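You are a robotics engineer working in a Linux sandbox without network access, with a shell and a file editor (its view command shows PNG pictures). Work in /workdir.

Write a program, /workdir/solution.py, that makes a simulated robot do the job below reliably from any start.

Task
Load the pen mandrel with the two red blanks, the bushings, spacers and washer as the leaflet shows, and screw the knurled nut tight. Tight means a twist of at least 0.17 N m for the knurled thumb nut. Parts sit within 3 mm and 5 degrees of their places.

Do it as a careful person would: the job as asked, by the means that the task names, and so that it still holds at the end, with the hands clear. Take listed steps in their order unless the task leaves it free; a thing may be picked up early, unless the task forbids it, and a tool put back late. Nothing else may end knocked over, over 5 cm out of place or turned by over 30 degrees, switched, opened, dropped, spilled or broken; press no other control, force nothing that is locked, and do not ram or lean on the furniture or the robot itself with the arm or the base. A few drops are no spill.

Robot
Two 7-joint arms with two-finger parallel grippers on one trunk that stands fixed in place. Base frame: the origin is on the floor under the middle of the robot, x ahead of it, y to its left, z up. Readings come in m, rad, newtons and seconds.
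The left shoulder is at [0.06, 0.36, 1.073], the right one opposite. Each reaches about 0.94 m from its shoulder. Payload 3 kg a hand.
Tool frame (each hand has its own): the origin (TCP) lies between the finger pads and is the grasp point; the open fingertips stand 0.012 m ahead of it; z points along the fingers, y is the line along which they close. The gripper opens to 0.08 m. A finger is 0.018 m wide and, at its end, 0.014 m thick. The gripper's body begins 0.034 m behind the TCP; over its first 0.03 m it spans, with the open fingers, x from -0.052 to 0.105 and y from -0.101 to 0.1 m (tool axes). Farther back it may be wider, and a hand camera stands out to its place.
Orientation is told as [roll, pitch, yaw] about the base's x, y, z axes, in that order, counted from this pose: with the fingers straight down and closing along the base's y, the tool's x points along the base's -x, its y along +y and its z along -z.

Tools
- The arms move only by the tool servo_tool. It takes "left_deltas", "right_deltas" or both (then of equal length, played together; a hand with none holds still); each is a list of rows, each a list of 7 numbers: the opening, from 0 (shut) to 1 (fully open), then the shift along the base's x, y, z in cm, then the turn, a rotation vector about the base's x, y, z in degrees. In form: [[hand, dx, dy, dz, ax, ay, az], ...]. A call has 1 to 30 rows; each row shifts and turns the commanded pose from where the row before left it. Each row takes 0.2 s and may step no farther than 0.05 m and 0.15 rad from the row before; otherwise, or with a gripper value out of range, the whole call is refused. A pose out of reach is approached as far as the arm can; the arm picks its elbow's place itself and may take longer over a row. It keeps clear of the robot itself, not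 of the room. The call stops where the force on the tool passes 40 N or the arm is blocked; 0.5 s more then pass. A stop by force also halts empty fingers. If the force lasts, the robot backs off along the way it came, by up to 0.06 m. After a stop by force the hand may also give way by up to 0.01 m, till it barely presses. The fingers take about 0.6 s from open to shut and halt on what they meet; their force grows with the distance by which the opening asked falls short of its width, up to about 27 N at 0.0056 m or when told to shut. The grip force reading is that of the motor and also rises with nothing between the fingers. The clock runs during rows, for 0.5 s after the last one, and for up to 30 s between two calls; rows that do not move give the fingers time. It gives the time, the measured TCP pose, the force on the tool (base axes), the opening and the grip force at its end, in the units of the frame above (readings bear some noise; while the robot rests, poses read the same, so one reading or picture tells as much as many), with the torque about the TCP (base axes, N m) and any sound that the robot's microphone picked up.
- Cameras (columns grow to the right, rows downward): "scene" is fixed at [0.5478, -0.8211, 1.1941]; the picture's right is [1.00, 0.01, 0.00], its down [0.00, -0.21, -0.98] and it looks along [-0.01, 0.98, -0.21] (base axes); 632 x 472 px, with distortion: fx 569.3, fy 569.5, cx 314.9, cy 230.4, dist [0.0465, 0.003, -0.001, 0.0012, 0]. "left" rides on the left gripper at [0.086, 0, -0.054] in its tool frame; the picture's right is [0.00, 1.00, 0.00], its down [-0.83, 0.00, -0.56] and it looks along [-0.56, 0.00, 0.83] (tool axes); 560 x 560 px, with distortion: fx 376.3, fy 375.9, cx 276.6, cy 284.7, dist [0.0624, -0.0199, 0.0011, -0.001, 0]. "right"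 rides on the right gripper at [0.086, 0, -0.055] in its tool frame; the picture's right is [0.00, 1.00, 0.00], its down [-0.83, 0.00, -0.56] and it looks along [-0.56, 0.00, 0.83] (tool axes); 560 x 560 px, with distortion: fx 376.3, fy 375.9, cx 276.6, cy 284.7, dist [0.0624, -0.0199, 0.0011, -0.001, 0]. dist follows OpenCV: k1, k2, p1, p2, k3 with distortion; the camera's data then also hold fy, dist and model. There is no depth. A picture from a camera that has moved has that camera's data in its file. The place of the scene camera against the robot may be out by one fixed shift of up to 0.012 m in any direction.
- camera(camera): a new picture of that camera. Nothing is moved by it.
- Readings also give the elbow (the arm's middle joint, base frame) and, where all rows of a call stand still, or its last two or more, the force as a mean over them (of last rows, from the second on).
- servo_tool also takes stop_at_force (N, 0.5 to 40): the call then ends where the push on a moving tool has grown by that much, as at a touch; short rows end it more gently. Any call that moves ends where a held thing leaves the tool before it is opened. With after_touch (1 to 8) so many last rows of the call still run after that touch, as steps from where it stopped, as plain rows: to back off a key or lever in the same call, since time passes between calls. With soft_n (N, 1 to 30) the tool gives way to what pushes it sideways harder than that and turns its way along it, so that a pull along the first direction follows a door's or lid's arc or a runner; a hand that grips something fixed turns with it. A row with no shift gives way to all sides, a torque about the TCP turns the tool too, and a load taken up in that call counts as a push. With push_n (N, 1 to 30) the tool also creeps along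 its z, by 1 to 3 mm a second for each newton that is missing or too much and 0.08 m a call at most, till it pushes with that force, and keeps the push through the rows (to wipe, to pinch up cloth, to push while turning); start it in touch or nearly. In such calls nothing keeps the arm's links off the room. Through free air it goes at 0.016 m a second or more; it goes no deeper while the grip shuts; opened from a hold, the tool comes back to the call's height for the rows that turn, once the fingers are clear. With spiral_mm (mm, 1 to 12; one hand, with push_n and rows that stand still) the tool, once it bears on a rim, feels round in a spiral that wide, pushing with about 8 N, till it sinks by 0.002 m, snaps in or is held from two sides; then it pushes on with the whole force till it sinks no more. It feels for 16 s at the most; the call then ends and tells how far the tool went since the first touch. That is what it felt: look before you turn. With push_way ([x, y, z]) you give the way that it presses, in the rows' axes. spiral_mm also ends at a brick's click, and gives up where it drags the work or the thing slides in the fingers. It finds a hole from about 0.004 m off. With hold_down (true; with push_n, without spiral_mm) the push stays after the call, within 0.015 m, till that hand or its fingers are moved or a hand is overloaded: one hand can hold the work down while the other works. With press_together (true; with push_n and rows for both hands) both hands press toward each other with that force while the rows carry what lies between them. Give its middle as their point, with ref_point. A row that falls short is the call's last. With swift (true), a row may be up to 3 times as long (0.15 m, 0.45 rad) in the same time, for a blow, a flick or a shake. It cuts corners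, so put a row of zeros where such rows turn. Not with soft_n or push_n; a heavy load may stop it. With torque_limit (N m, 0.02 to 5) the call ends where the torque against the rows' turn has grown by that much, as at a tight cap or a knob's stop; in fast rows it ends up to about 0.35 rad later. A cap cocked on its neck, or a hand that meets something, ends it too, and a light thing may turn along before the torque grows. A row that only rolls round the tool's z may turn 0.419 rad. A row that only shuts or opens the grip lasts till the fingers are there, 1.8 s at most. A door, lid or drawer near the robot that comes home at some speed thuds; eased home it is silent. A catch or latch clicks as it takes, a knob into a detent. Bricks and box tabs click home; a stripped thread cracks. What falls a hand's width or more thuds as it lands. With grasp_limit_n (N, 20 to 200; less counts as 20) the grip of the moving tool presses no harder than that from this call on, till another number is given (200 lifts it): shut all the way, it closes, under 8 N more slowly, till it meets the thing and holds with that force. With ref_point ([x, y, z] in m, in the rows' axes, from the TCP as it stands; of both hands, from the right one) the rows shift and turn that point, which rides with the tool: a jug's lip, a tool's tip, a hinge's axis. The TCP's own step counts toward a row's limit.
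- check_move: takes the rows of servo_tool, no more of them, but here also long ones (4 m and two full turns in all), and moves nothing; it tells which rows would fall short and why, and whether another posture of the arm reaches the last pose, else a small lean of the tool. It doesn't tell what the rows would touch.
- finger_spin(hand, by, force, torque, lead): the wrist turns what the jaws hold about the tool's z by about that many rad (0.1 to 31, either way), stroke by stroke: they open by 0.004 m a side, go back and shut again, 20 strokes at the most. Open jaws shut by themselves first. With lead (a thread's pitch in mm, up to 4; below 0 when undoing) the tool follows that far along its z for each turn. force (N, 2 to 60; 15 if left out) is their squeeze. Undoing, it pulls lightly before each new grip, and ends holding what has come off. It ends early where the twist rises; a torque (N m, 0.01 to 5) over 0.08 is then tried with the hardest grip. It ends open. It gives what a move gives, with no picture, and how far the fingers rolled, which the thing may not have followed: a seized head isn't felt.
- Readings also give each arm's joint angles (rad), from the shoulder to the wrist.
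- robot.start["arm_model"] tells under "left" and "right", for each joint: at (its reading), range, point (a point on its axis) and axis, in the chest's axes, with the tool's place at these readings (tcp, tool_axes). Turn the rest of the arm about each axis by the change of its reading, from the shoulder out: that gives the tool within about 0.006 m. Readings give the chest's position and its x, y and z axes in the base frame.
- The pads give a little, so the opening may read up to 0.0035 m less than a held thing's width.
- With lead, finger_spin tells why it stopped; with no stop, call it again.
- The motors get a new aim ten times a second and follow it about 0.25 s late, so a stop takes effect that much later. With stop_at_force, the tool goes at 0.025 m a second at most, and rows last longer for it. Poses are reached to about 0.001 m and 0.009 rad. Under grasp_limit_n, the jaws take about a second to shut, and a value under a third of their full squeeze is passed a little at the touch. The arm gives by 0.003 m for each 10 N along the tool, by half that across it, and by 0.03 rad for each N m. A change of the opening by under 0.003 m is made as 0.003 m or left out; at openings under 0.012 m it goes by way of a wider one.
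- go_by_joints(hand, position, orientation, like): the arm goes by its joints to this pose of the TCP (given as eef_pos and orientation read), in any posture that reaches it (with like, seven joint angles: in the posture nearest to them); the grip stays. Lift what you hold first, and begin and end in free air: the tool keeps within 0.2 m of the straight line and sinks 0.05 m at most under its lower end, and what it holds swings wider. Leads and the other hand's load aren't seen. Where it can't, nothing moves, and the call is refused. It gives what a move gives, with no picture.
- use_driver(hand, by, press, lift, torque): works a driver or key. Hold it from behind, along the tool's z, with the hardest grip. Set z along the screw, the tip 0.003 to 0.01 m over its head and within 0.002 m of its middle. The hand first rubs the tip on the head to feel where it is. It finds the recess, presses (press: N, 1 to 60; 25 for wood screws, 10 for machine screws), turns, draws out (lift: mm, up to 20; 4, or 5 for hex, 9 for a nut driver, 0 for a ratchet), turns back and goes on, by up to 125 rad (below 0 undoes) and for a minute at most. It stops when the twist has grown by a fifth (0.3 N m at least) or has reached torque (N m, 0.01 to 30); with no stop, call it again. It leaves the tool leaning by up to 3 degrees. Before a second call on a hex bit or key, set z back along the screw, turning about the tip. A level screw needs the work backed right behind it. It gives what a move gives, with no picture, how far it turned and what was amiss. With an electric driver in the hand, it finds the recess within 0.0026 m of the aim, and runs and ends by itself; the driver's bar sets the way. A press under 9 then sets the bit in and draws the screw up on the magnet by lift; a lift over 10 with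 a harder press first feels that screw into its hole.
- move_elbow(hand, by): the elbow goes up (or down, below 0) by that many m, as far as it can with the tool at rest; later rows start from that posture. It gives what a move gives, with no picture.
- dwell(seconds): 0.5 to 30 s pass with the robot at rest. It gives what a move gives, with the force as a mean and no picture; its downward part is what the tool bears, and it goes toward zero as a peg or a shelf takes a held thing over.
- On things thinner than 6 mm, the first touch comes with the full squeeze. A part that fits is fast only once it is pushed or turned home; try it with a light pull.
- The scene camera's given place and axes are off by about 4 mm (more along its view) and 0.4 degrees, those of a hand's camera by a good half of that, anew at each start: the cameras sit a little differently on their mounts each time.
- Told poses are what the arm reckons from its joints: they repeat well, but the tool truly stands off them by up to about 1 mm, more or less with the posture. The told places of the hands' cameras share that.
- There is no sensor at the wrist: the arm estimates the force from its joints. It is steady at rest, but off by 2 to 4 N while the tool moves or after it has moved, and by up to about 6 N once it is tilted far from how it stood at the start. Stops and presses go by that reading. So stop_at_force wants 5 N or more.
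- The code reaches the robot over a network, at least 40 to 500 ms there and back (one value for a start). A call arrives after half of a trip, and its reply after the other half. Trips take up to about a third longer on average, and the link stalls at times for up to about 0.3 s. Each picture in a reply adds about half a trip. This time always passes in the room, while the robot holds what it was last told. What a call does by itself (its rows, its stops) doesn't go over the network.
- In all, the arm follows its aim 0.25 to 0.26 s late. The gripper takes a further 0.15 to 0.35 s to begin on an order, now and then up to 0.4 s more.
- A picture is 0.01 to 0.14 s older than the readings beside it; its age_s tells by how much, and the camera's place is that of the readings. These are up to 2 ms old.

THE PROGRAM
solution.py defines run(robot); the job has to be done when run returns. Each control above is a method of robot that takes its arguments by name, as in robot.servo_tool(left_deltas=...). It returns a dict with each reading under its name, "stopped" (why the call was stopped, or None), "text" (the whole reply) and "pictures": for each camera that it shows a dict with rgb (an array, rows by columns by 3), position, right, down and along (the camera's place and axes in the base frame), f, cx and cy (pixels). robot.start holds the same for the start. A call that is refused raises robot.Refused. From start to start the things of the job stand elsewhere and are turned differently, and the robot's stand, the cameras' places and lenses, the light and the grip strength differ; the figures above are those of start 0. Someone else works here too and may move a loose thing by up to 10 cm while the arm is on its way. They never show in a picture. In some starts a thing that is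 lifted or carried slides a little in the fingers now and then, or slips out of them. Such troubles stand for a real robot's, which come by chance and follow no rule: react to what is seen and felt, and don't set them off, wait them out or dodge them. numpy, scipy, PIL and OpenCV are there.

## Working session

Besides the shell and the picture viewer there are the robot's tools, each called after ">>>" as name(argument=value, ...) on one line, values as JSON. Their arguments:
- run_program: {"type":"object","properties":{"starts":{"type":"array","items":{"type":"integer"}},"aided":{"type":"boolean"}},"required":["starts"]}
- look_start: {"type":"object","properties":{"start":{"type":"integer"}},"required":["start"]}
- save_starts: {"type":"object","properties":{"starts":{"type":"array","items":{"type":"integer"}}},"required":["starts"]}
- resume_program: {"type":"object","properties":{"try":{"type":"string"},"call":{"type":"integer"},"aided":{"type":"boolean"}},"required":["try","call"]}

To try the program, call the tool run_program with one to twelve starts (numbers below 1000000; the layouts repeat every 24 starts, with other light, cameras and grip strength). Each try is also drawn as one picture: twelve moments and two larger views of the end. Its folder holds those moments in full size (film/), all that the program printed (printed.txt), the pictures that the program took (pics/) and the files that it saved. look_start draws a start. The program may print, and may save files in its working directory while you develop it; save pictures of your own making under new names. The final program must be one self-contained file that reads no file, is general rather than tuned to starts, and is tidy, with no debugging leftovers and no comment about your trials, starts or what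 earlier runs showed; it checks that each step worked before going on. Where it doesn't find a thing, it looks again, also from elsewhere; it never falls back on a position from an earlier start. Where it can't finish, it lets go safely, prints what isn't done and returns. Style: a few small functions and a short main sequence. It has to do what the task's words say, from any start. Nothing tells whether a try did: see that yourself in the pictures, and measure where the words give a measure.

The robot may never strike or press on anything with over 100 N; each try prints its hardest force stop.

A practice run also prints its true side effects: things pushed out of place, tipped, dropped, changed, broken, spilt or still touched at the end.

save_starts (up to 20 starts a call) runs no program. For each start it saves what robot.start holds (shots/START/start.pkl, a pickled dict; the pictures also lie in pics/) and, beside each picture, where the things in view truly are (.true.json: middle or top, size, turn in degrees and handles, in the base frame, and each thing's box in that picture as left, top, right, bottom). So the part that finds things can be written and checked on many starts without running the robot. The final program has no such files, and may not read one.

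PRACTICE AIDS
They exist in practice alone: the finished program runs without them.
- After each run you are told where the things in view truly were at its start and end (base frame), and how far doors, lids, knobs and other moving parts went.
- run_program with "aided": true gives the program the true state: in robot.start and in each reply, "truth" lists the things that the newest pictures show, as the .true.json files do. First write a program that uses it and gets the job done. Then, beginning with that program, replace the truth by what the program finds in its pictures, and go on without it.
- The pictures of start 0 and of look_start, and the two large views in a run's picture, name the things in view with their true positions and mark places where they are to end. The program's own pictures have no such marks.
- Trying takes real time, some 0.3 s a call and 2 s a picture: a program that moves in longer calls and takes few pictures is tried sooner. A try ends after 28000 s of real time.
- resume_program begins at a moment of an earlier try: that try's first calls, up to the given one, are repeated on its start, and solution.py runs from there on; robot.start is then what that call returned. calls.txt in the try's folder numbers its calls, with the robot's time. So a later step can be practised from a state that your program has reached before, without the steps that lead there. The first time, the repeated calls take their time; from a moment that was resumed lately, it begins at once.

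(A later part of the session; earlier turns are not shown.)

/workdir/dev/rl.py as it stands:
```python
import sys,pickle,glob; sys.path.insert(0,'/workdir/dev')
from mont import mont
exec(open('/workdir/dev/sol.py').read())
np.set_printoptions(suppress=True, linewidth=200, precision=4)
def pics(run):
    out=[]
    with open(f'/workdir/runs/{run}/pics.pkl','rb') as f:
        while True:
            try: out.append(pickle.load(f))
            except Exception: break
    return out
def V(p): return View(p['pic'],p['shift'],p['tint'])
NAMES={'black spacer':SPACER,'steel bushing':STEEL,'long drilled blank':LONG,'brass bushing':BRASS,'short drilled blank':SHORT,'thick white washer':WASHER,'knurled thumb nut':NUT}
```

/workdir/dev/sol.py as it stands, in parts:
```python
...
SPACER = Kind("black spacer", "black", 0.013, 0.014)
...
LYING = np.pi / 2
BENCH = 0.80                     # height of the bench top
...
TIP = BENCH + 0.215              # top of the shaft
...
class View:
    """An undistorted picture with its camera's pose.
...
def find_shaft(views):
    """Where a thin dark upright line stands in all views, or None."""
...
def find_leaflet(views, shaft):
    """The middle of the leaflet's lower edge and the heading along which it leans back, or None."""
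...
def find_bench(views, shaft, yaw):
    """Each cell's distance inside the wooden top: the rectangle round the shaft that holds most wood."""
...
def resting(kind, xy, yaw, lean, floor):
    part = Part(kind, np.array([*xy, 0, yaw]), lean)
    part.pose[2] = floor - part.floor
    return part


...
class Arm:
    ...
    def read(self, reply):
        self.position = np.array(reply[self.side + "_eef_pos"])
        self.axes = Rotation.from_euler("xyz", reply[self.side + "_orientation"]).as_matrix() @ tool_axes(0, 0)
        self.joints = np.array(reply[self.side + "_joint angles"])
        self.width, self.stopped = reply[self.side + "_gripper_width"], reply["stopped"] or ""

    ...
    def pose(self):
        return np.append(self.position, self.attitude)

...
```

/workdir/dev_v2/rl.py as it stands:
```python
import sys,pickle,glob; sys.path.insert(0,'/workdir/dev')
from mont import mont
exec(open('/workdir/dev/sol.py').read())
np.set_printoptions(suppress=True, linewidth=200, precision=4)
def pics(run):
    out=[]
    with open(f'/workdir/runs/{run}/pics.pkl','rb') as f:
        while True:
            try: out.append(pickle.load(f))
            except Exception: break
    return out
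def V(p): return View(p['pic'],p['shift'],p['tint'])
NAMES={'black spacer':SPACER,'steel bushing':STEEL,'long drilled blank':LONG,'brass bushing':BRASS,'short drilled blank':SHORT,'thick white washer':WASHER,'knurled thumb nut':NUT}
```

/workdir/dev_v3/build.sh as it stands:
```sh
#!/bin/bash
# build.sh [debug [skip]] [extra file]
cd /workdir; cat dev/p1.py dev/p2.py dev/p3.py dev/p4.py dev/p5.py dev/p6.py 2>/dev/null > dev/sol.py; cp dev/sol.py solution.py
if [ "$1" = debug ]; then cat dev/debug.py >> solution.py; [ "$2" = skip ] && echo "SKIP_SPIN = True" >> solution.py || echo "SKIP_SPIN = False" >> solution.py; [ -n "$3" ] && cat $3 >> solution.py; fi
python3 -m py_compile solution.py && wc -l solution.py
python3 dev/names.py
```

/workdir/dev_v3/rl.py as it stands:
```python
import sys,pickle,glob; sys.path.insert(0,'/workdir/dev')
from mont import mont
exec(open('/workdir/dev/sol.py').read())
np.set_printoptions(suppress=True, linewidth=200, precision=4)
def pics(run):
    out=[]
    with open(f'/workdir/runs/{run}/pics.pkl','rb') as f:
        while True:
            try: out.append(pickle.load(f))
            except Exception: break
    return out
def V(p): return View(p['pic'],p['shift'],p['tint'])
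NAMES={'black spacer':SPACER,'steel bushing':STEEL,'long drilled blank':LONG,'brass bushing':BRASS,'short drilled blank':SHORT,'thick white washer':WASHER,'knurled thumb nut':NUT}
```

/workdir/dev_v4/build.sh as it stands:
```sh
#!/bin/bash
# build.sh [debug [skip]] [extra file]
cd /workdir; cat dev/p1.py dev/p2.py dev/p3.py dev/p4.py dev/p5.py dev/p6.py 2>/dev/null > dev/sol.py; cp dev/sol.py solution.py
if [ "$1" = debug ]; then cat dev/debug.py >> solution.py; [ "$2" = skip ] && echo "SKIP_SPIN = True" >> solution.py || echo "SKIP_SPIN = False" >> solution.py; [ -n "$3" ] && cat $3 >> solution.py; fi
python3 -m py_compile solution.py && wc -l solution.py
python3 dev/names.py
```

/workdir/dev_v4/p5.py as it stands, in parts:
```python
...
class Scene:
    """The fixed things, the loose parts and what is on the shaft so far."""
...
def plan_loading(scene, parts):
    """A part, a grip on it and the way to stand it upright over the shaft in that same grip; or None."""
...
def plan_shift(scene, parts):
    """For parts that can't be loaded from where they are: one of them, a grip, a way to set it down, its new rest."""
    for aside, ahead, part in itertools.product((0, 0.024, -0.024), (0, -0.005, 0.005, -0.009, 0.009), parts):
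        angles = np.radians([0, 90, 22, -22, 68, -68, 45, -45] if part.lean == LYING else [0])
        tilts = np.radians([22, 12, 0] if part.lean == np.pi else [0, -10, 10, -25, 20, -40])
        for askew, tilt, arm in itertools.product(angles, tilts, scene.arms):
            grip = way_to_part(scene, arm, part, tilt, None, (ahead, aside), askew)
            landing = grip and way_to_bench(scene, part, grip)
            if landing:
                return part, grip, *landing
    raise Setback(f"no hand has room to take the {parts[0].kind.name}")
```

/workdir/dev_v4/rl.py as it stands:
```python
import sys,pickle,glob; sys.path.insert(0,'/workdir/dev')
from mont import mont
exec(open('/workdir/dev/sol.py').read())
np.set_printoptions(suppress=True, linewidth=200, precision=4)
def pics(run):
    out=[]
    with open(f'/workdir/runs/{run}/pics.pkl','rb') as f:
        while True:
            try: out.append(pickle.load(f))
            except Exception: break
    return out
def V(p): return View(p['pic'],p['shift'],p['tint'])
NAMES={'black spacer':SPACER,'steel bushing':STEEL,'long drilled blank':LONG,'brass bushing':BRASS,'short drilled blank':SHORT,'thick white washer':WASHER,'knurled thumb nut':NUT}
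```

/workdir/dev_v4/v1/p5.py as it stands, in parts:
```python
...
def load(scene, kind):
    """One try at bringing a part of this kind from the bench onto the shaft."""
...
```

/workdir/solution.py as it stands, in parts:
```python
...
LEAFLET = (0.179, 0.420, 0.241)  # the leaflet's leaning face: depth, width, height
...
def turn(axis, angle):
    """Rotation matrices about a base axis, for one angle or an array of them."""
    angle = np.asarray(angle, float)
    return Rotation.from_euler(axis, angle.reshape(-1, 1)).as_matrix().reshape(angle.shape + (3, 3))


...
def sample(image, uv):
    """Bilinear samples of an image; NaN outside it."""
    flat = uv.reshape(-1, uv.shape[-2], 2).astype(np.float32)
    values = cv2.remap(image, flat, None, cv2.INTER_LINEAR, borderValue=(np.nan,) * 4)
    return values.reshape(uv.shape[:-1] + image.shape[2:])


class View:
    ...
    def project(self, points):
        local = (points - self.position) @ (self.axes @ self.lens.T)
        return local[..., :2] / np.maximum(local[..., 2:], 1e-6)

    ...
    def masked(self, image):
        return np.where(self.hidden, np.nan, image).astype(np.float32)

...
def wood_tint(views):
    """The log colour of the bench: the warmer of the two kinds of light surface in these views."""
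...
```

View /workdir/tmp/s13.png

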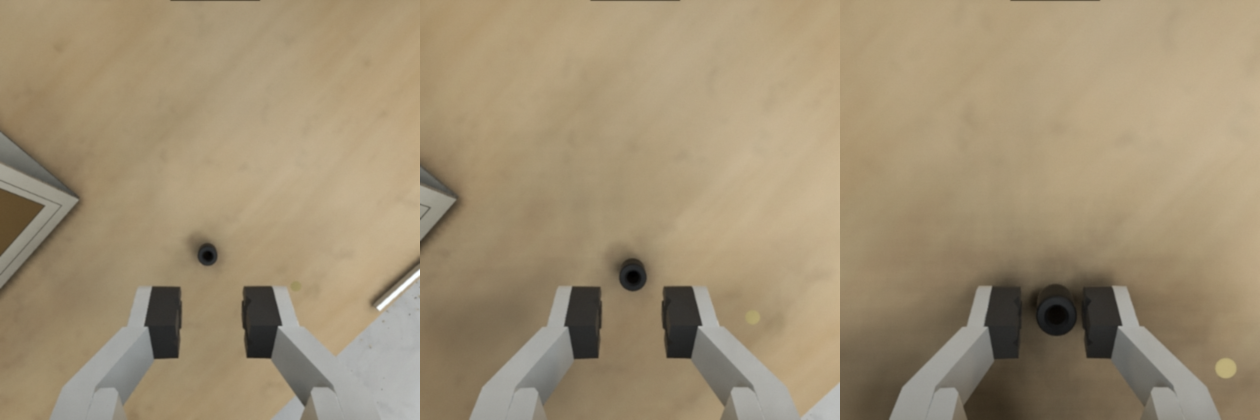

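```bash
cd /workdir && cat > tmp/reach.py <<'E'
exec(open('dev/rl.py').read())
import types,time
P=pics('028_start13')
st=pickle.load(open('shots/0/start.pkl','rb')); rb=types.SimpleNamespace(start=st)
sc=Scene([Arm(rb,'right'),Arm(rb,'left')])
cal={p['side']:(p['shift'],p['tint']) for p in P if p['shift'].any()}
views=[View(p['pic'],*cal[p['side']]) for p in P[:8]]
sc.shaft=find_shaft(views); sc.leaflet=find_leaflet(views,sc.shaft); sc.yaw=np.pi/4; sc.inside=find_bench(views,sc.shaft,sc.yaw)
for a in sc.arms: a.tip=np.array([*sc.shaft,TIP]); sc.lookouts[a]=None
for d in (0.88,0.89,0.895,0.9,0.905,0.91):
  for lean,yaw in ((0,0),(LYING,0.3),(LYING,1.1),(LYING,1.8)):
    xy=sc.arms[0].shoulder[:2]+d*np.array([np.cos(.25),np.sin(.25)])
    p=resting(SPACER,xy,yaw,lean,BENCH); sc.parts=[p]; t=time.time()
    try: pl=plan_loading(sc,[p]) or plan_shift(sc,[p]); r=(np.degrees(pl[1].pose[3:]).round(),pl[3] is not None)
    except Setback as e: r=e
    print(d,round(lean,1),yaw,r,round(time.time()-t,1))
E
python3 tmp/reach.py; sed -i 's/\[0, -10, 10, -25, 20, -40\]/[0, -10, 10, -25, 20, -40, -48]/' dev/p5.py; dev/build.sh; python3 tmp/reach.py
```

```text
0.88 0 0 (array([180., -30.]), False) 0.4
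0.88 1.6 0.3 (array([197., -40.]), False) 0.2
0.88 1.6 1.1 (array([175., -40.]), True) 1.1
0.88 1.6 1.8 (array([193., -40.]), True) 2.4
0.89 0 0 (array([170., -40.]), False) 0.4
0.89 1.6 0.3 (array([197., -40.]), False) 0.2
0.89 1.6 1.1 (array([175., -40.]), True) 1.1
0.89 1.6 1.8 (array([193., -40.]), True) 2.5
0.895 0 0 (array([180., -40.]), False) 0.4
0.895 1.6 0.3 (array([197., -40.]), False) 0.2
0.895 1.6 1.1 (array([175., -40.]), True) 1.2
0.895 1.6 1.8 (array([193., -40.]), True) 2.5
0.9 0 0 (array([180., -40.]), True) 1.7
0.9 1.6 0.3 (array([197., -48.]), False) 0.2
0.9 1.6 1.1 (array([175., -40.]), True) 2.5
0.9 1.6 1.8 (array([193., -40.]), True) 3.9
0.905 0 0 (array([180., -40.]), True) 2.1
0.905 1.6 0.3 (array([197., -40.]), True) 3.3
0.905 1.6 1.1 (array([198., -40.]), True) 4.0
0.905 1.6 1.8 (array([193., -40.]), True) 5.2
0.91 0 0 (array([170., -40.]), True) 3.3
0.91 1.6 0.3 (array([175., -40.]), True) 6.9
0.91 1.6 1.1 (array([175., -40.]), True) 7.1
0.91 1.6 1.8 (array([171., -40.]), True) 7.3
1204 solution.py
0.88 0 0 (array([180., -30.]), False) 0.4
0.88 1.6 0.3 (array([197., -40.]), False) 0.2
0.88 1.6 1.1 (array([175., -40.]), True) 1.3
0.88 1.6 1.8 (array([193., -40.]), True) 2.4
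0.89 0 0 (array([170., -40.]), False) 0.4
0.89 1.6 0.3 (array([197., -40.]), False) 0.2
0.89 1.6 1.1 (array([175., -40.]), True) 1.1
0.89 1.6 1.8 (array([193., -40.]), True) 2.3
0.895 0 0 (array([180., -40.]), False) 0.4
0.895 1.6 0.3 (array([197., -40.]), False) 0.2
0.895 1.6 1.1 (array([175., -40.]), True) 1.1
0.895 1.6 1.8 (array([193., -40.]), True) 2.3
0.9 0 0 (array([190., -48.]), True) 1.1
0.9 1.6 0.3 (array([197., -48.]), False) 0.2
0.9 1.6 1.1 (array([198., -48.]), True) 1.3
0.9 1.6 1.8 (array([193., -48.]), True) 2.3
0.905 0 0 (array([190., -48.]), True) 1.6
0.905 1.6 0.3 (array([197., -48.]), True) 2.1
0.905 1.6 1.1 (array([198., -48.]), True) 2.7
0.905 1.6 1.8 (array([193., -48.]), True) 3.7
0.91 0 0 (array([190., -48.]), True) 2.2
0.91 1.6 0.3 (array([197., -48.]), True) 3.5
0.91 1.6 1.1 (array([198., -48.]), True) 4.3
0.91 1.6 1.8 (array([193., -48.]), True) 5.5
```

```bash
cd /workdir && cp dev_v4/p5.py dev/p5.py && dev/build.sh && md5sum solution.py runs/027_start13/solution.py
```

```text
1204 solution.py
051cd014b49d0a00400c973065ec93f7  solution.py
051cd014b49d0a00400c973065ec93f7  runs/027_start13/solution.py
```

>>> run_program(starts=[16,17,18,19,20,21,22,23])

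```text
start 16: the program ran to its end; ended at 881 s after 341 calls; force stops 0; side effects: none; picture: runs/029_start16/film.png
truly, at the start (base frame, m): black spacer middle [0.737, -0.033, 0.807], turned 40.0 degrees; steel bushing middle [0.574, 0.195, 0.806], turned -167.0 degrees; long drilled blank middle [0.527, 0.239, 0.826], turned -97.0 degrees; brass bushing middle [0.519, 0.14, 0.806], turned 173.0 degrees; short drilled blank middle [0.417, 0.195, 0.819], turned -21.0 degrees; steel bushing middle [0.546, 0.299, 0.806], turned 103.0 degrees; black spacer middle [0.586, 0.157, 0.807], turned 173.0 degrees; thick white washer middle [0.77, -0.102, 0.804], turned 114.0 degrees; knurled thumb nut middle [0.646, -0.02, 0.808], turned 36.0 degrees
truly, at the end (base frame, m): black spacer middle [0.636, 0.071, 0.847], turned 58.0 degrees; steel bushing middle [0.636, 0.071, 0.974], turned 179.0 degrees; long drilled blank middle [0.636, 0.071, 0.892], turned -134.0 degrees; brass bushing middle [0.636, 0.071, 0.924], turned 144.0 degrees; short drilled blank middle [0.636, 0.071, 0.949], turned -45.0 degrees; steel bushing middle [0.636, 0.071, 0.86], turned -33.0 degrees; black spacer middle [0.636, 0.071, 0.987], turned 151.0 degrees; thick white washer middle [0.636, 0.071, 0.998], turned 123.0 degrees; knurled thumb nut middle [0.636, 0.071, 1.011], turned 26.0 degrees
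Trying again: the black spacer is no longer where it was

start 17: the program ran to its end; ended at 1087 s after 383 calls; force stops 0; side effects: none; picture: runs/029_start17/film.png
truly, at the start (base frame, m): black spacer middle [0.772, -0.147, 0.807], turned 51.0 degrees; steel bushing middle [0.406, 0.181, 0.806], turned -34.0 degrees; long drilled blank middle [0.485, 0.15, 0.826], turned -94.0 degrees; brass bushing middle [0.682, 0.081, 0.806], turned -35.0 degrees; short drilled blank middle [0.449, 0.186, 0.819], turned -135.0 degrees; steel bushing middle [0.63, -0.043, 0.806], turned 174.0 degrees; black spacer middle [0.853, -0.074, 0.807], turned 170.0 degrees; thick white washer middle [0.544, 0.043, 0.804], turned -30.0 degrees; knurled thumb nut middle [0.52, 0.204, 0.808], turned -61.0 degrees; mandrel leaflet middle [0.784, 0.219, 0.923], turned -44.0 degrees
truly, at the end (base frame, m): black spacer middle [0.601, 0.106, 0.847], turned 81.0 degrees; steel bushing middle [0.601, 0.106, 0.974], turned -46.0 degrees; long drilled blank middle [0.601, 0.106, 0.892], turned -136.0 degrees; brass bushing middle [0.601, 0.106, 0.924], turned 177.0 degrees; short drilled blank middle [0.601, 0.106, 0.949], turned -135.0 degrees; steel bushing middle [0.601, 0.106, 0.86], turned -180.0 degrees; black spacer middle [0.601, 0.106, 0.987], turned 177.0 degrees; thick white washer middle [0.601, 0.106, 0.998], turned -26.0 degrees; knurled thumb nut middle [0.601, 0.106, 1.011], turned -90.0 degrees
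truly, parts that move: start button slides from 0 (shut) to 4 (open) mm: -0 at the start, -0 to -0 on the way, -0 at the end
Trying again: the left hand did not get to its aim: stopped in row 2 (left hand): the force on the tool changed by as much as was asked; the commanded pose now lies on the row's line, as far along as the tool got
Trying again: the left hand did not get to its aim: stopped in row 5 (left hand): the held thing left the tool; the commanded pose is now the measured one

start 18: the program ran to its end; ended at 873 s after 370 calls; force stops 0; side effects: none; picture: runs/029_start18/film.png
truly, at the start (base frame, m): black spacer middle [0.62, -0.019, 0.807], turned -14.0 degrees; steel bushing middle [0.527, -0.027, 0.806], turned -58.0 degrees; long drilled blank middle [0.412, 0.281, 0.826], turned 57.0 degrees; brass bushing middle [0.638, -0.101, 0.806], turned -36.0 degrees; short drilled blank middle [0.486, 0.271, 0.819], turned -87.0 degrees; steel bushing middle [0.362, 0.156, 0.806], turned -123.0 degrees; black spacer middle [0.545, 0.003, 0.807], turned -154.0 degrees; thick white washer middle [0.658, -0.063, 0.804], turned 158.0 degrees; knurled thumb nut middle [0.648, 0.023, 0.808], turned 132.0 degrees
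truly, at the end (base frame, m): black spacer middle [0.566, 0.071, 0.987], turned -1.0 degrees; steel bushing middle [0.566, 0.071, 0.86], turned -4.0 degrees; long drilled blank middle [0.566, 0.071, 0.892], turned 45.0 degrees; brass bushing middle [0.566, 0.071, 0.924], turned -8.0 degrees; short drilled blank middle [0.566, 0.071, 0.949], turned -135.0 degrees; steel bushing middle [0.566, 0.071, 0.974], turned -135.0 degrees; black spacer middle [0.566, 0.071, 0.847], turned -147.0 degrees; thick white washer middle [0.566, 0.071, 0.998], turned 177.0 degrees; knurled thumb nut middle [0.566, 0.071, 1.011], turned 111.0 degrees
truly, parts that move: start button slides from 0 (shut) to 4 (open) mm: -0 at the start, -0 to -0 on the way, -0 at the end; stop button slides from 0 (shut) to 4 (open) mm: -0 at the start, -0 to -0 on the way, -0 at the end; direction switch turns from 0 (shut) to 80 (open) degrees: 0 at the start, 0 to 0 on the way, 0 at the end
Trying again: the black spacer is no longer where it was

start 19: the program ran to its end; ended at 843 s after 343 calls; force stops 0; side effects: none; picture: runs/029_start19/film.png
truly, at the start (base frame, m): black spacer middle [0.695, -0.148, 0.807], turned 71.0 degrees; steel bushing middle [0.382, 0.296, 0.806], turned 129.0 degrees; long drilled blank middle [0.373, 0.128, 0.826], turned 71.0 degrees; brass bushing middle [0.605, -0.021, 0.806], turned -41.0 degrees; short drilled blank middle [0.393, 0.182, 0.819], turned 174.0 degrees; steel bushing middle [0.384, 0.225, 0.806], turned -98.0 degrees; black spacer middle [0.636, -0.164, 0.807], turned -96.0 degrees; thick white washer middle [0.701, -0.255, 0.804], turned 66.0 degrees; knurled thumb nut middle [0.687, -0.207, 0.808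], turned -39.0 degrees; mandrel leaflet middle [0.722, 0.135, 0.923], turned -46.0 degrees
truly, at the end (base frame, m): black spacer middle [0.53, 0.035, 0.987], turned 93.0 degrees; steel bushing middle [0.53, 0.036, 0.86], turned 102.0 degrees; long drilled blank middle [0.53, 0.035, 0.892], turned 45.0 degrees; brass bushing middle [0.53, 0.035, 0.924], turned -16.0 degrees; short drilled blank middle [0.53, 0.035, 0.949], turned 135.0 degrees; steel bushing middle [0.53, 0.035, 0.974], turned -123.0 degrees; black spacer middle [0.53, 0.036, 0.847], turned -78.0 degrees; thick white washer middle [0.53, 0.035, 0.998], turned 91.0 degrees; knurled thumb nut middle [0.53, 0.035, 1.011], turned -37.0 degrees
truly, parts that move: start button slides from 0 (shut) to 4 (open) mm: -0 at the start, -0 to -0 on the way, -0 at the end; stop button slides from 0 (shut) to 4 (open) mm: -0 at the start, -0 to -0 on the way, -0 at the end; direction switch turns from 0 (shut) to 80 (open) degrees: 0 at the start, 0 to 0 on the way, 0 at the end; speed dial turns from 0 (shut) to 270 (open) degrees: 60 at the start, 60 to 60 on the way, 60 at the end; main switch turns from 0 (shut) to 90 (open) degrees: 90 at the start, 90 to 90 on the way, 90 at the end
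Trying again: the white washer is no longer where it was

start 20: the program ran to its end; ended at 753 s after 301 calls; force stops 0; side effects: none; picture: runs/029_start20/film.png
truly, at the start (base frame, m): black spacer middle [0.763, -0.131, 0.807], turned 10.0 degrees; steel bushing middle [0.707, -0.062, 0.806], turned -104.0 degrees; long drilled blank middle [0.577, -0.049, 0.826], turned 106.0 degrees; brass bushing middle [0.528, 0.103, 0.806], turned 36.0 degrees; short drilled blank middle [0.56, 0.035, 0.819], turned 167.0 degrees; steel bushing middle [0.507, 0.036, 0.806], turned -103.0 degrees; black spacer middle [0.658, -0.117, 0.807], turned 17.0 degrees; thick white washer middle [0.847, -0.145, 0.804], turned -118.0 degrees; knurled thumb nut middle [0.748, -0.193, 0.808], turned -78.0 degrees
truly, at the end (base frame, m): black spacer middle [0.636, 0.0, 0.847], turned 35.0 degrees; steel bushing middle [0.636, 0.0, 0.974], turned -107.0 degrees; long drilled blank middle [0.636, 0.0, 0.892], turned 135.0 degrees; brass bushing middle [0.636, 0.0, 0.924], turned 4.0 degrees; short drilled blank middle [0.636, 0.0, 0.949], turned 136.0 degrees; black spacer middle [0.636, 0.0, 0.987], turned 20.0 degrees; thick white washer middle [0.636, 0.0, 0.998], turned -102.0 degrees; knurled thumb nut middle [0.636, 0.0, 1.011], turned -83.0 degrees

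start 21: the program ran to its end; ended at 952 s after 410 calls; force stops 0; side effects: none; picture: runs/029_start21/film.png
truly, at the start (base frame, m): black spacer middle [0.665, -0.299, 0.807], turned -84.0 degrees; steel bushing middle [0.323, 0.059, 0.806], turned -3.0 degrees; long drilled blank middle [0.472, -0.034, 0.826], turned 79.0 degrees; brass bushing middle [0.707, -0.155, 0.806], turned 161.0 degrees; short drilled blank middle [0.518, 0.0, 0.819], turned -5.0 degrees; steel bushing middle [0.362, 0.098, 0.806], turned -101.0 degrees; black spacer middle [0.793, -0.309, 0.807], turned 178.0 degrees; thick white washer middle [0.558, -0.172, 0.804], turned -166.0 degrees; knurled thumb nut middle [0.597, -0.203, 0.808], turned -104.0 degrees
truly, at the end (base frame, m): black spacer middle [0.601, -0.106, 0.847], turned -59.0 degrees; steel bushing middle [0.601, -0.106, 0.974], turned 17.0 degrees; long drilled blank middle [0.601, -0.106, 0.892], turned 46.0 degrees; brass bushing middle [0.601, -0.106, 0.924], turned -179.0 degrees; short drilled blank middle [0.601, -0.106, 0.949], turned -44.0 degrees; black spacer middle [0.601, -0.106, 0.987], turned -167.0 degrees; thick white washer middle [0.601, -0.106, 0.998], turned -166.0 degrees; knurled thumb nut middle [0.601, -0.106, 1.011], turned -123.0 degrees
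Trying again: the short blank is no longer where it was
Trying again: the right hand did not get to its aim: stopped in row 14 (right hand): the held thing left the tool; the commanded pose is now the measured one

start 22: the program ran to its end; ended at 924 s after 340 calls; force stops 0; side effects: none; picture: runs/029_start22/film.png
truly, at the start (base frame, m): black spacer middle [0.865, -0.149, 0.807], turned -78.0 degrees; steel bushing middle [0.515, 0.177, 0.806], turned -38.0 degrees; long drilled blank middle [0.796, -0.061, 0.826], turned -167.0 degrees; brass bushing middle [0.628, 0.07, 0.806], turned 169.0 degrees; short drilled blank middle [0.603, -0.032, 0.819], turned -154.0 degrees; steel bushing middle [0.655, 0.209, 0.806], turned 142.0 degrees; black spacer middle [0.818, -0.22, 0.807], turned -82.0 degrees; thick white washer middle [0.716, -0.123, 0.804], turned 114.0 degrees; knurled thumb nut middle [0.781, -0.174, 0.808], turned -46.0 degrees
truly, at the end (base frame, m): black spacer middle [0.707, 0.0, 0.987], turned -59.0 degrees; long drilled blank middle [0.707, 0.0, 0.892], turned -134.0 degrees; brass bushing middle [0.707, 0.0, 0.924], turned 146.0 degrees; short drilled blank middle [0.707, 0.0, 0.949], turned -134.0 degrees; steel bushing middle [0.707, 0.0, 0.974], turned 120.0 degrees; black spacer middle [0.707, 0.0, 0.847], turned -79.0 degrees; thick white washer middle [0.707, 0.0, 0.998], turned 136.0 degrees; knurled thumb nut middle [0.707, 0.0, 1.011], turned -47.0 degrees
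Trying again: the right hand did not get to its aim: stopped in row 5 (right hand): the held thing left the tool; the commanded pose is now the measured one

start 23: the program ran to its end; ended at 964 s after 390 calls; force stops 0; side effects: none; picture: runs/029_start23/film.png
truly, at the start (base frame, m): black spacer middle [0.551, 0.17, 0.807], turned 102.0 degrees; steel bushing middle [0.48, 0.292, 0.806], turned 27.0 degrees; long drilled blank middle [0.627, 0.001, 0.826], turned -17.0 degrees; brass bushing middle [0.442, 0.124, 0.806], turned -131.0 degrees; short drilled blank middle [0.572, 0.24, 0.819], turned 141.0 degrees; steel bushing middle [0.522, 0.2, 0.806], turned 44.0 degrees; black spacer middle [0.841, -0.102, 0.807], turned 95.0 degrees; thick white washer middle [0.72, -0.059, 0.804], turned -132.0 degrees; knurled thumb nut middle [0.699, -0.004, 0.808], turned -36.0 degrees
truly, at the end (base frame, m): black spacer middle [0.601, 0.106, 0.847], turned 104.0 degrees; long drilled blank middle [0.601, 0.106, 0.892], turned -44.0 degrees; brass bushing middle [0.601, 0.106, 0.924], turned -135.0 degrees; short drilled blank middle [0.601, 0.106, 0.949], turned 135.0 degrees; steel bushing middle [0.601, 0.106, 0.974], turned 34.0 degrees; black spacer middle [0.601, 0.107, 0.987], turned 108.0 degrees; thick white washer middle [0.601, 0.106, 0.998], turned -83.0 degrees; knurled thumb nut middle [0.601, 0.106, 1.011], turned -36.0 degrees
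truly, parts that move: stop button slides from 0 (shut) to 4 (open) mm: -0 at the start, -0 to -0 on the way, -0 at the end; direction switch turns from 0 (shut) to 80 (open) degrees: 0 at the start, 0 to 0 on the way, 0 at the end; main switch turns from 0 (shut) to 90 (open) degrees: 90 at the start, 90 to 90 on the way, 90 at the end; start button slides from 0 (shut) to 4 (open) mm: -0 at the start, -0 to -0 on the way, -0 at the end
Trying again: the black spacer is no longer where it was
Trying again: the right hand did not get to its aim: stopped in row 4 (right hand): the held thing left the tool; the commanded pose is now the measured one
```

```bash
cd /workdir; ls runs/029_start20/film; ls runs/029_start20/pics | grep png | head -8; python3 -c "
import cv2,glob
for f in sorted(glob.glob('runs/029_start20/film/*'))[-3:]: print(f,cv2.imread(f).shape)"
```

```text
00_0s.png
01_26s.png
02_56s.png
03_111s.png
04_144s.png
05_184s.png
06_233s.png
07_293s.png
08_367s.png
09_460s.png
10_606s.png
11_753s.png
000_left.png
000_right.png
000_scene.png
009_right.png
011_right.png
013_right.png
016_right.png
024_left.png
runs/029_start20/film/09_460s.png (400, 640, 3)
runs/029_start20/film/10_606s.png (400, 640, 3)
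runs/029_start20/film/11_753s.png (400, 640, 3)
```

View /workdir/runs/029_start21/film.png

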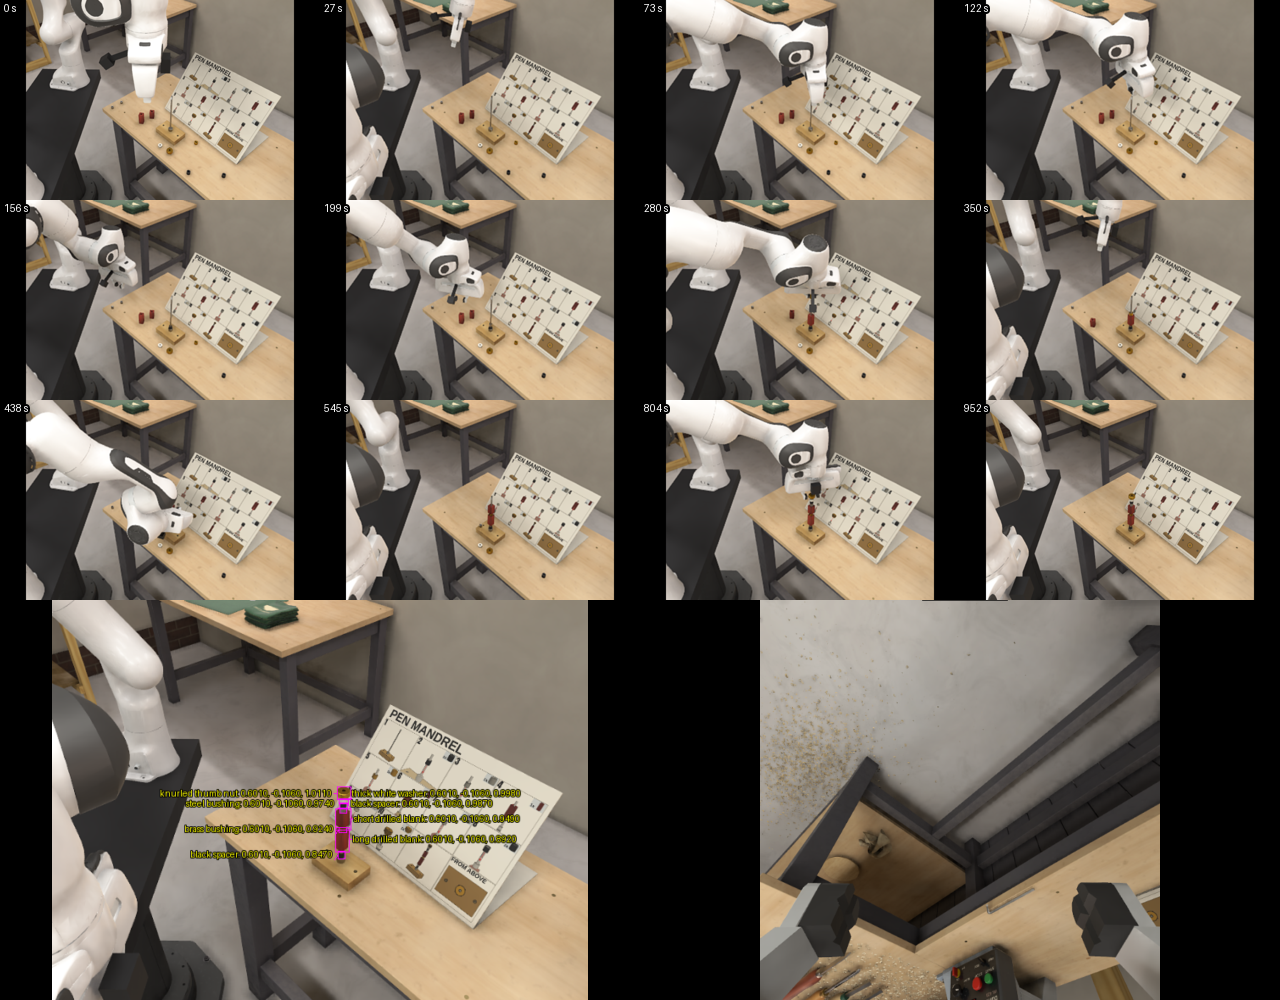

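```bash
cd /workdir && cat > tmp/fin.py <<'E'
exec(open('dev/rl.py').read())
import json
def load_pic(f):
    p={k:(np.array(v) if isinstance(v,list) else v) for k,v in json.load(open(f[:-3]+'json')).items()}
    p['rgb']=cv2.imread(f)[...,::-1].copy(); return p
tiles=[]
for s in range(12,24):
    d=glob.glob(f'runs/02[79]_start{s}')[0]
    F=[f for f in sorted(glob.glob(d+'/pics/*.png')) if '/000_' not in f]
    views=[]
    for g in (F[:4],F[4:8]):
        P=[load_pic(f) for f in g]; t=wood_tint([View(p) for p in P]); views+=[View(p,(0,0,0),t) for p in P]
    sh=find_shaft(views); L=find_leaflet(views,sh)
    u,v=np.meshgrid(np.linspace(.5,-.5,440),np.linspace(1,0,315))
    W=(np.stack([v,u,v],-1)*LEAFLET)@turn('z',L[3]).T+L[:3]
    cand=views+[View(load_pic(f)) for f in F[8:12]]
    def cover(w):
        uv=w.project(W[::8,::8]); return np.isfinite(sample(w.masked(w.woody),uv)).mean()-0.2*np.linalg.norm(w.position-W.mean((0,1)))
    cand.sort(key=cover,reverse=True)
    im=np.full(W.shape,np.nan,np.float32)
    for w in cand:
        x=sample(np.where(w.hidden[...,None],np.nan,w.rgb).astype(np.float32),w.project(W)); im=np.where(np.isfinite(im),im,x)
    im=np.clip(np.nan_to_num(im)*230/np.nanpercentile(im,90),0,255).astype(np.uint8)
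    e=cv2.imread(sorted(glob.glob(d+'/film/*'))[-1])[...,::-1].copy(); f=e.astype(np.float32)+5
    red=cv2.blur(((f[...,0]>1.8*f[...,1])&(f[...,1]<1.4*f[...,2])).astype(np.float32),(9,35)); red[:80]=0
    y,x=np.unravel_index(red.argmax(),red.shape)
    c=cv2.resize(cv2.getRectSubPix(e,(60,105),(float(x),float(y))),(180,315),interpolation=cv2.INTER_CUBIC)
    t=np.hstack([im,c]); cv2.putText(t,str(s),(445,24),0,.8,(0,0,255),2); tiles.append(t)
cv2.imwrite('tmp/fin.png',np.vstack([np.hstack(tiles[i:i+3]) for i in range(0,12,3)])[...,::-1])
E
python3 tmp/fin.py; md5sum solution.py runs/029_start23/solution.py; grep -l "Not done" runs/02[79]_*/printed.txt; for d in runs/02[79]_*; do echo -n "$(grep -c finger_spin $d/calls.txt) "; done; grep -nE "truth|open\(|pickle|DEV" solution.py
```

```text
051cd014b49d0a00400c973065ec93f7  solution.py
051cd014b49d0a00400c973065ec93f7  runs/029_start23/solution.py
runs/027_start13/printed.txt
5 0 5 5 5 5 5 5 5 5 5 5 
```

View /workdir/tmp/fin.png

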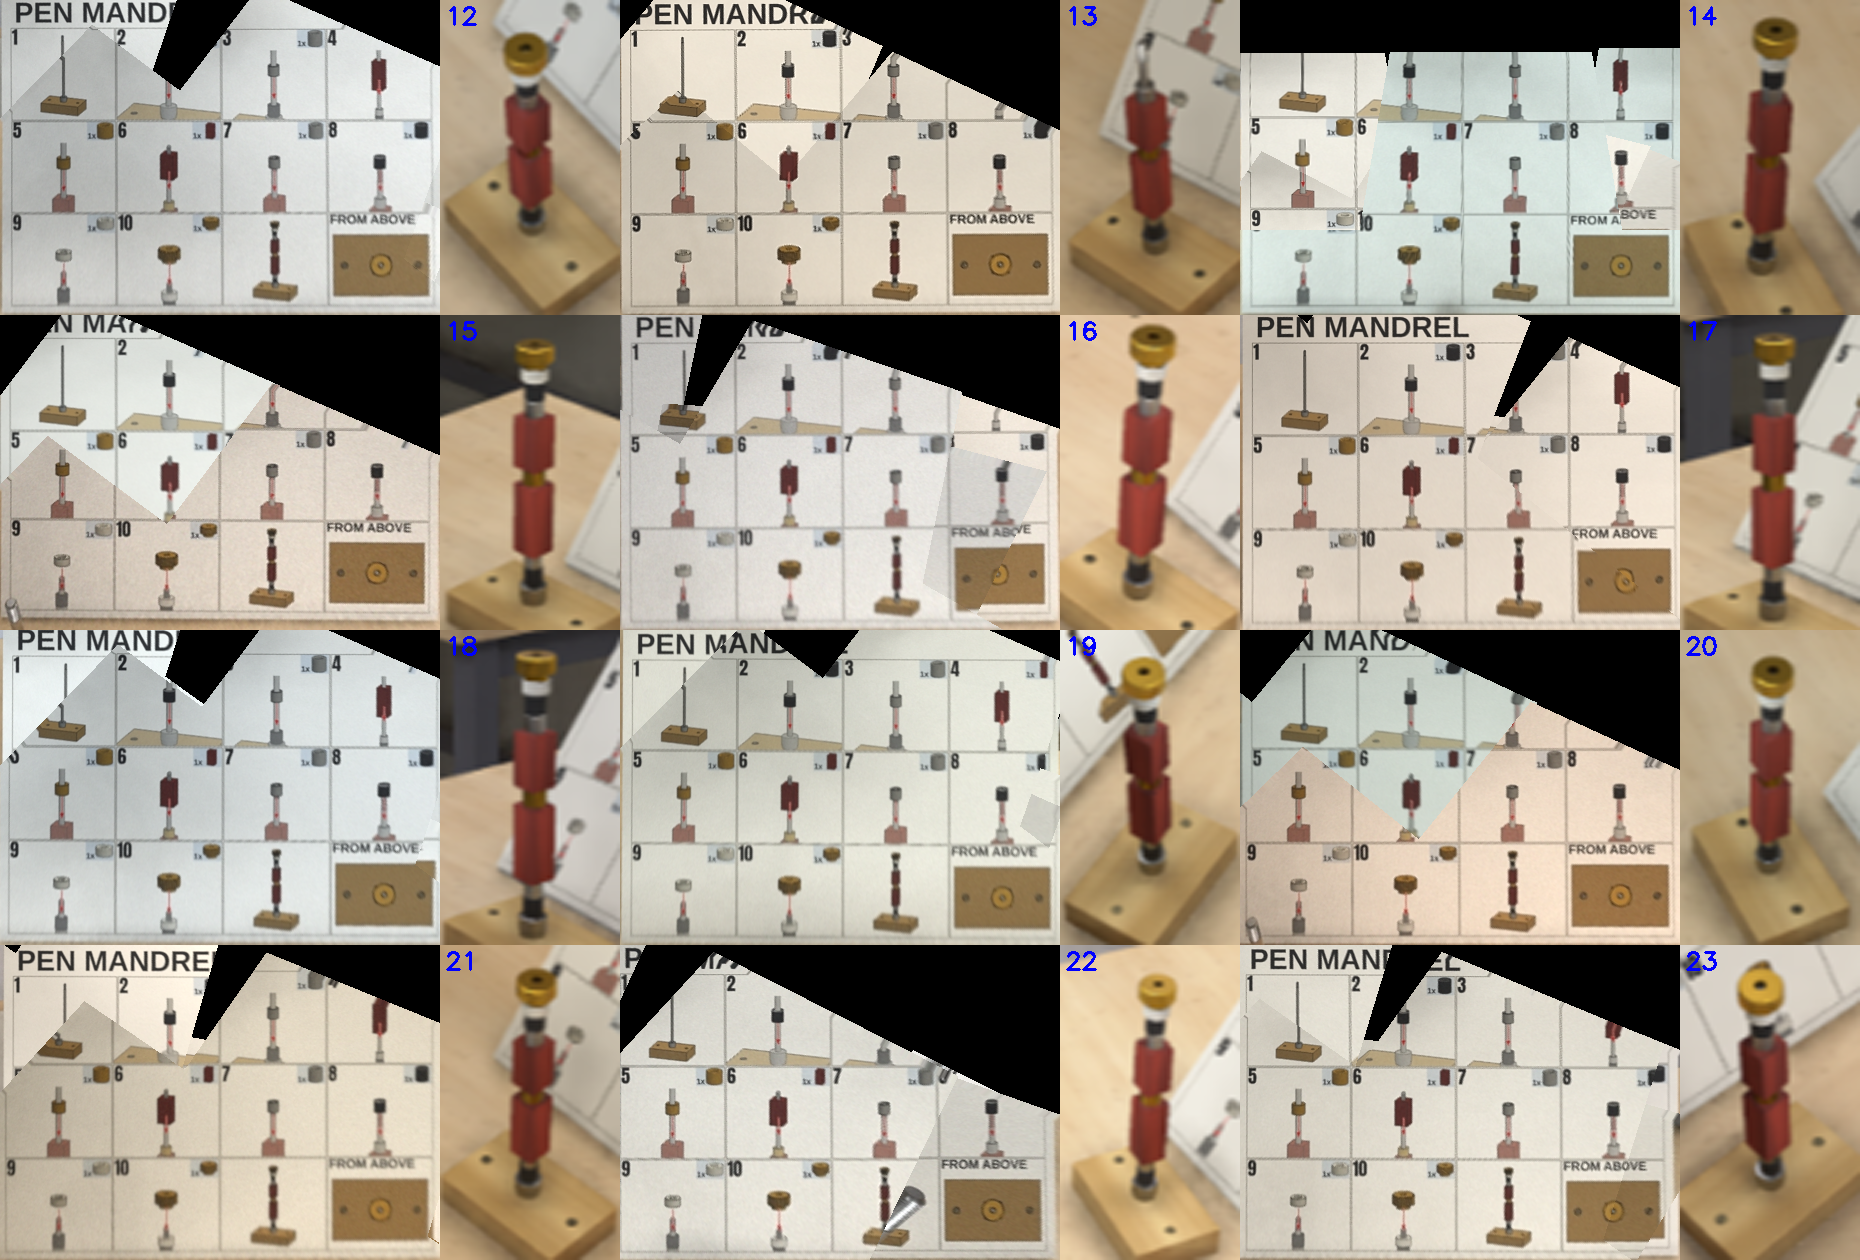

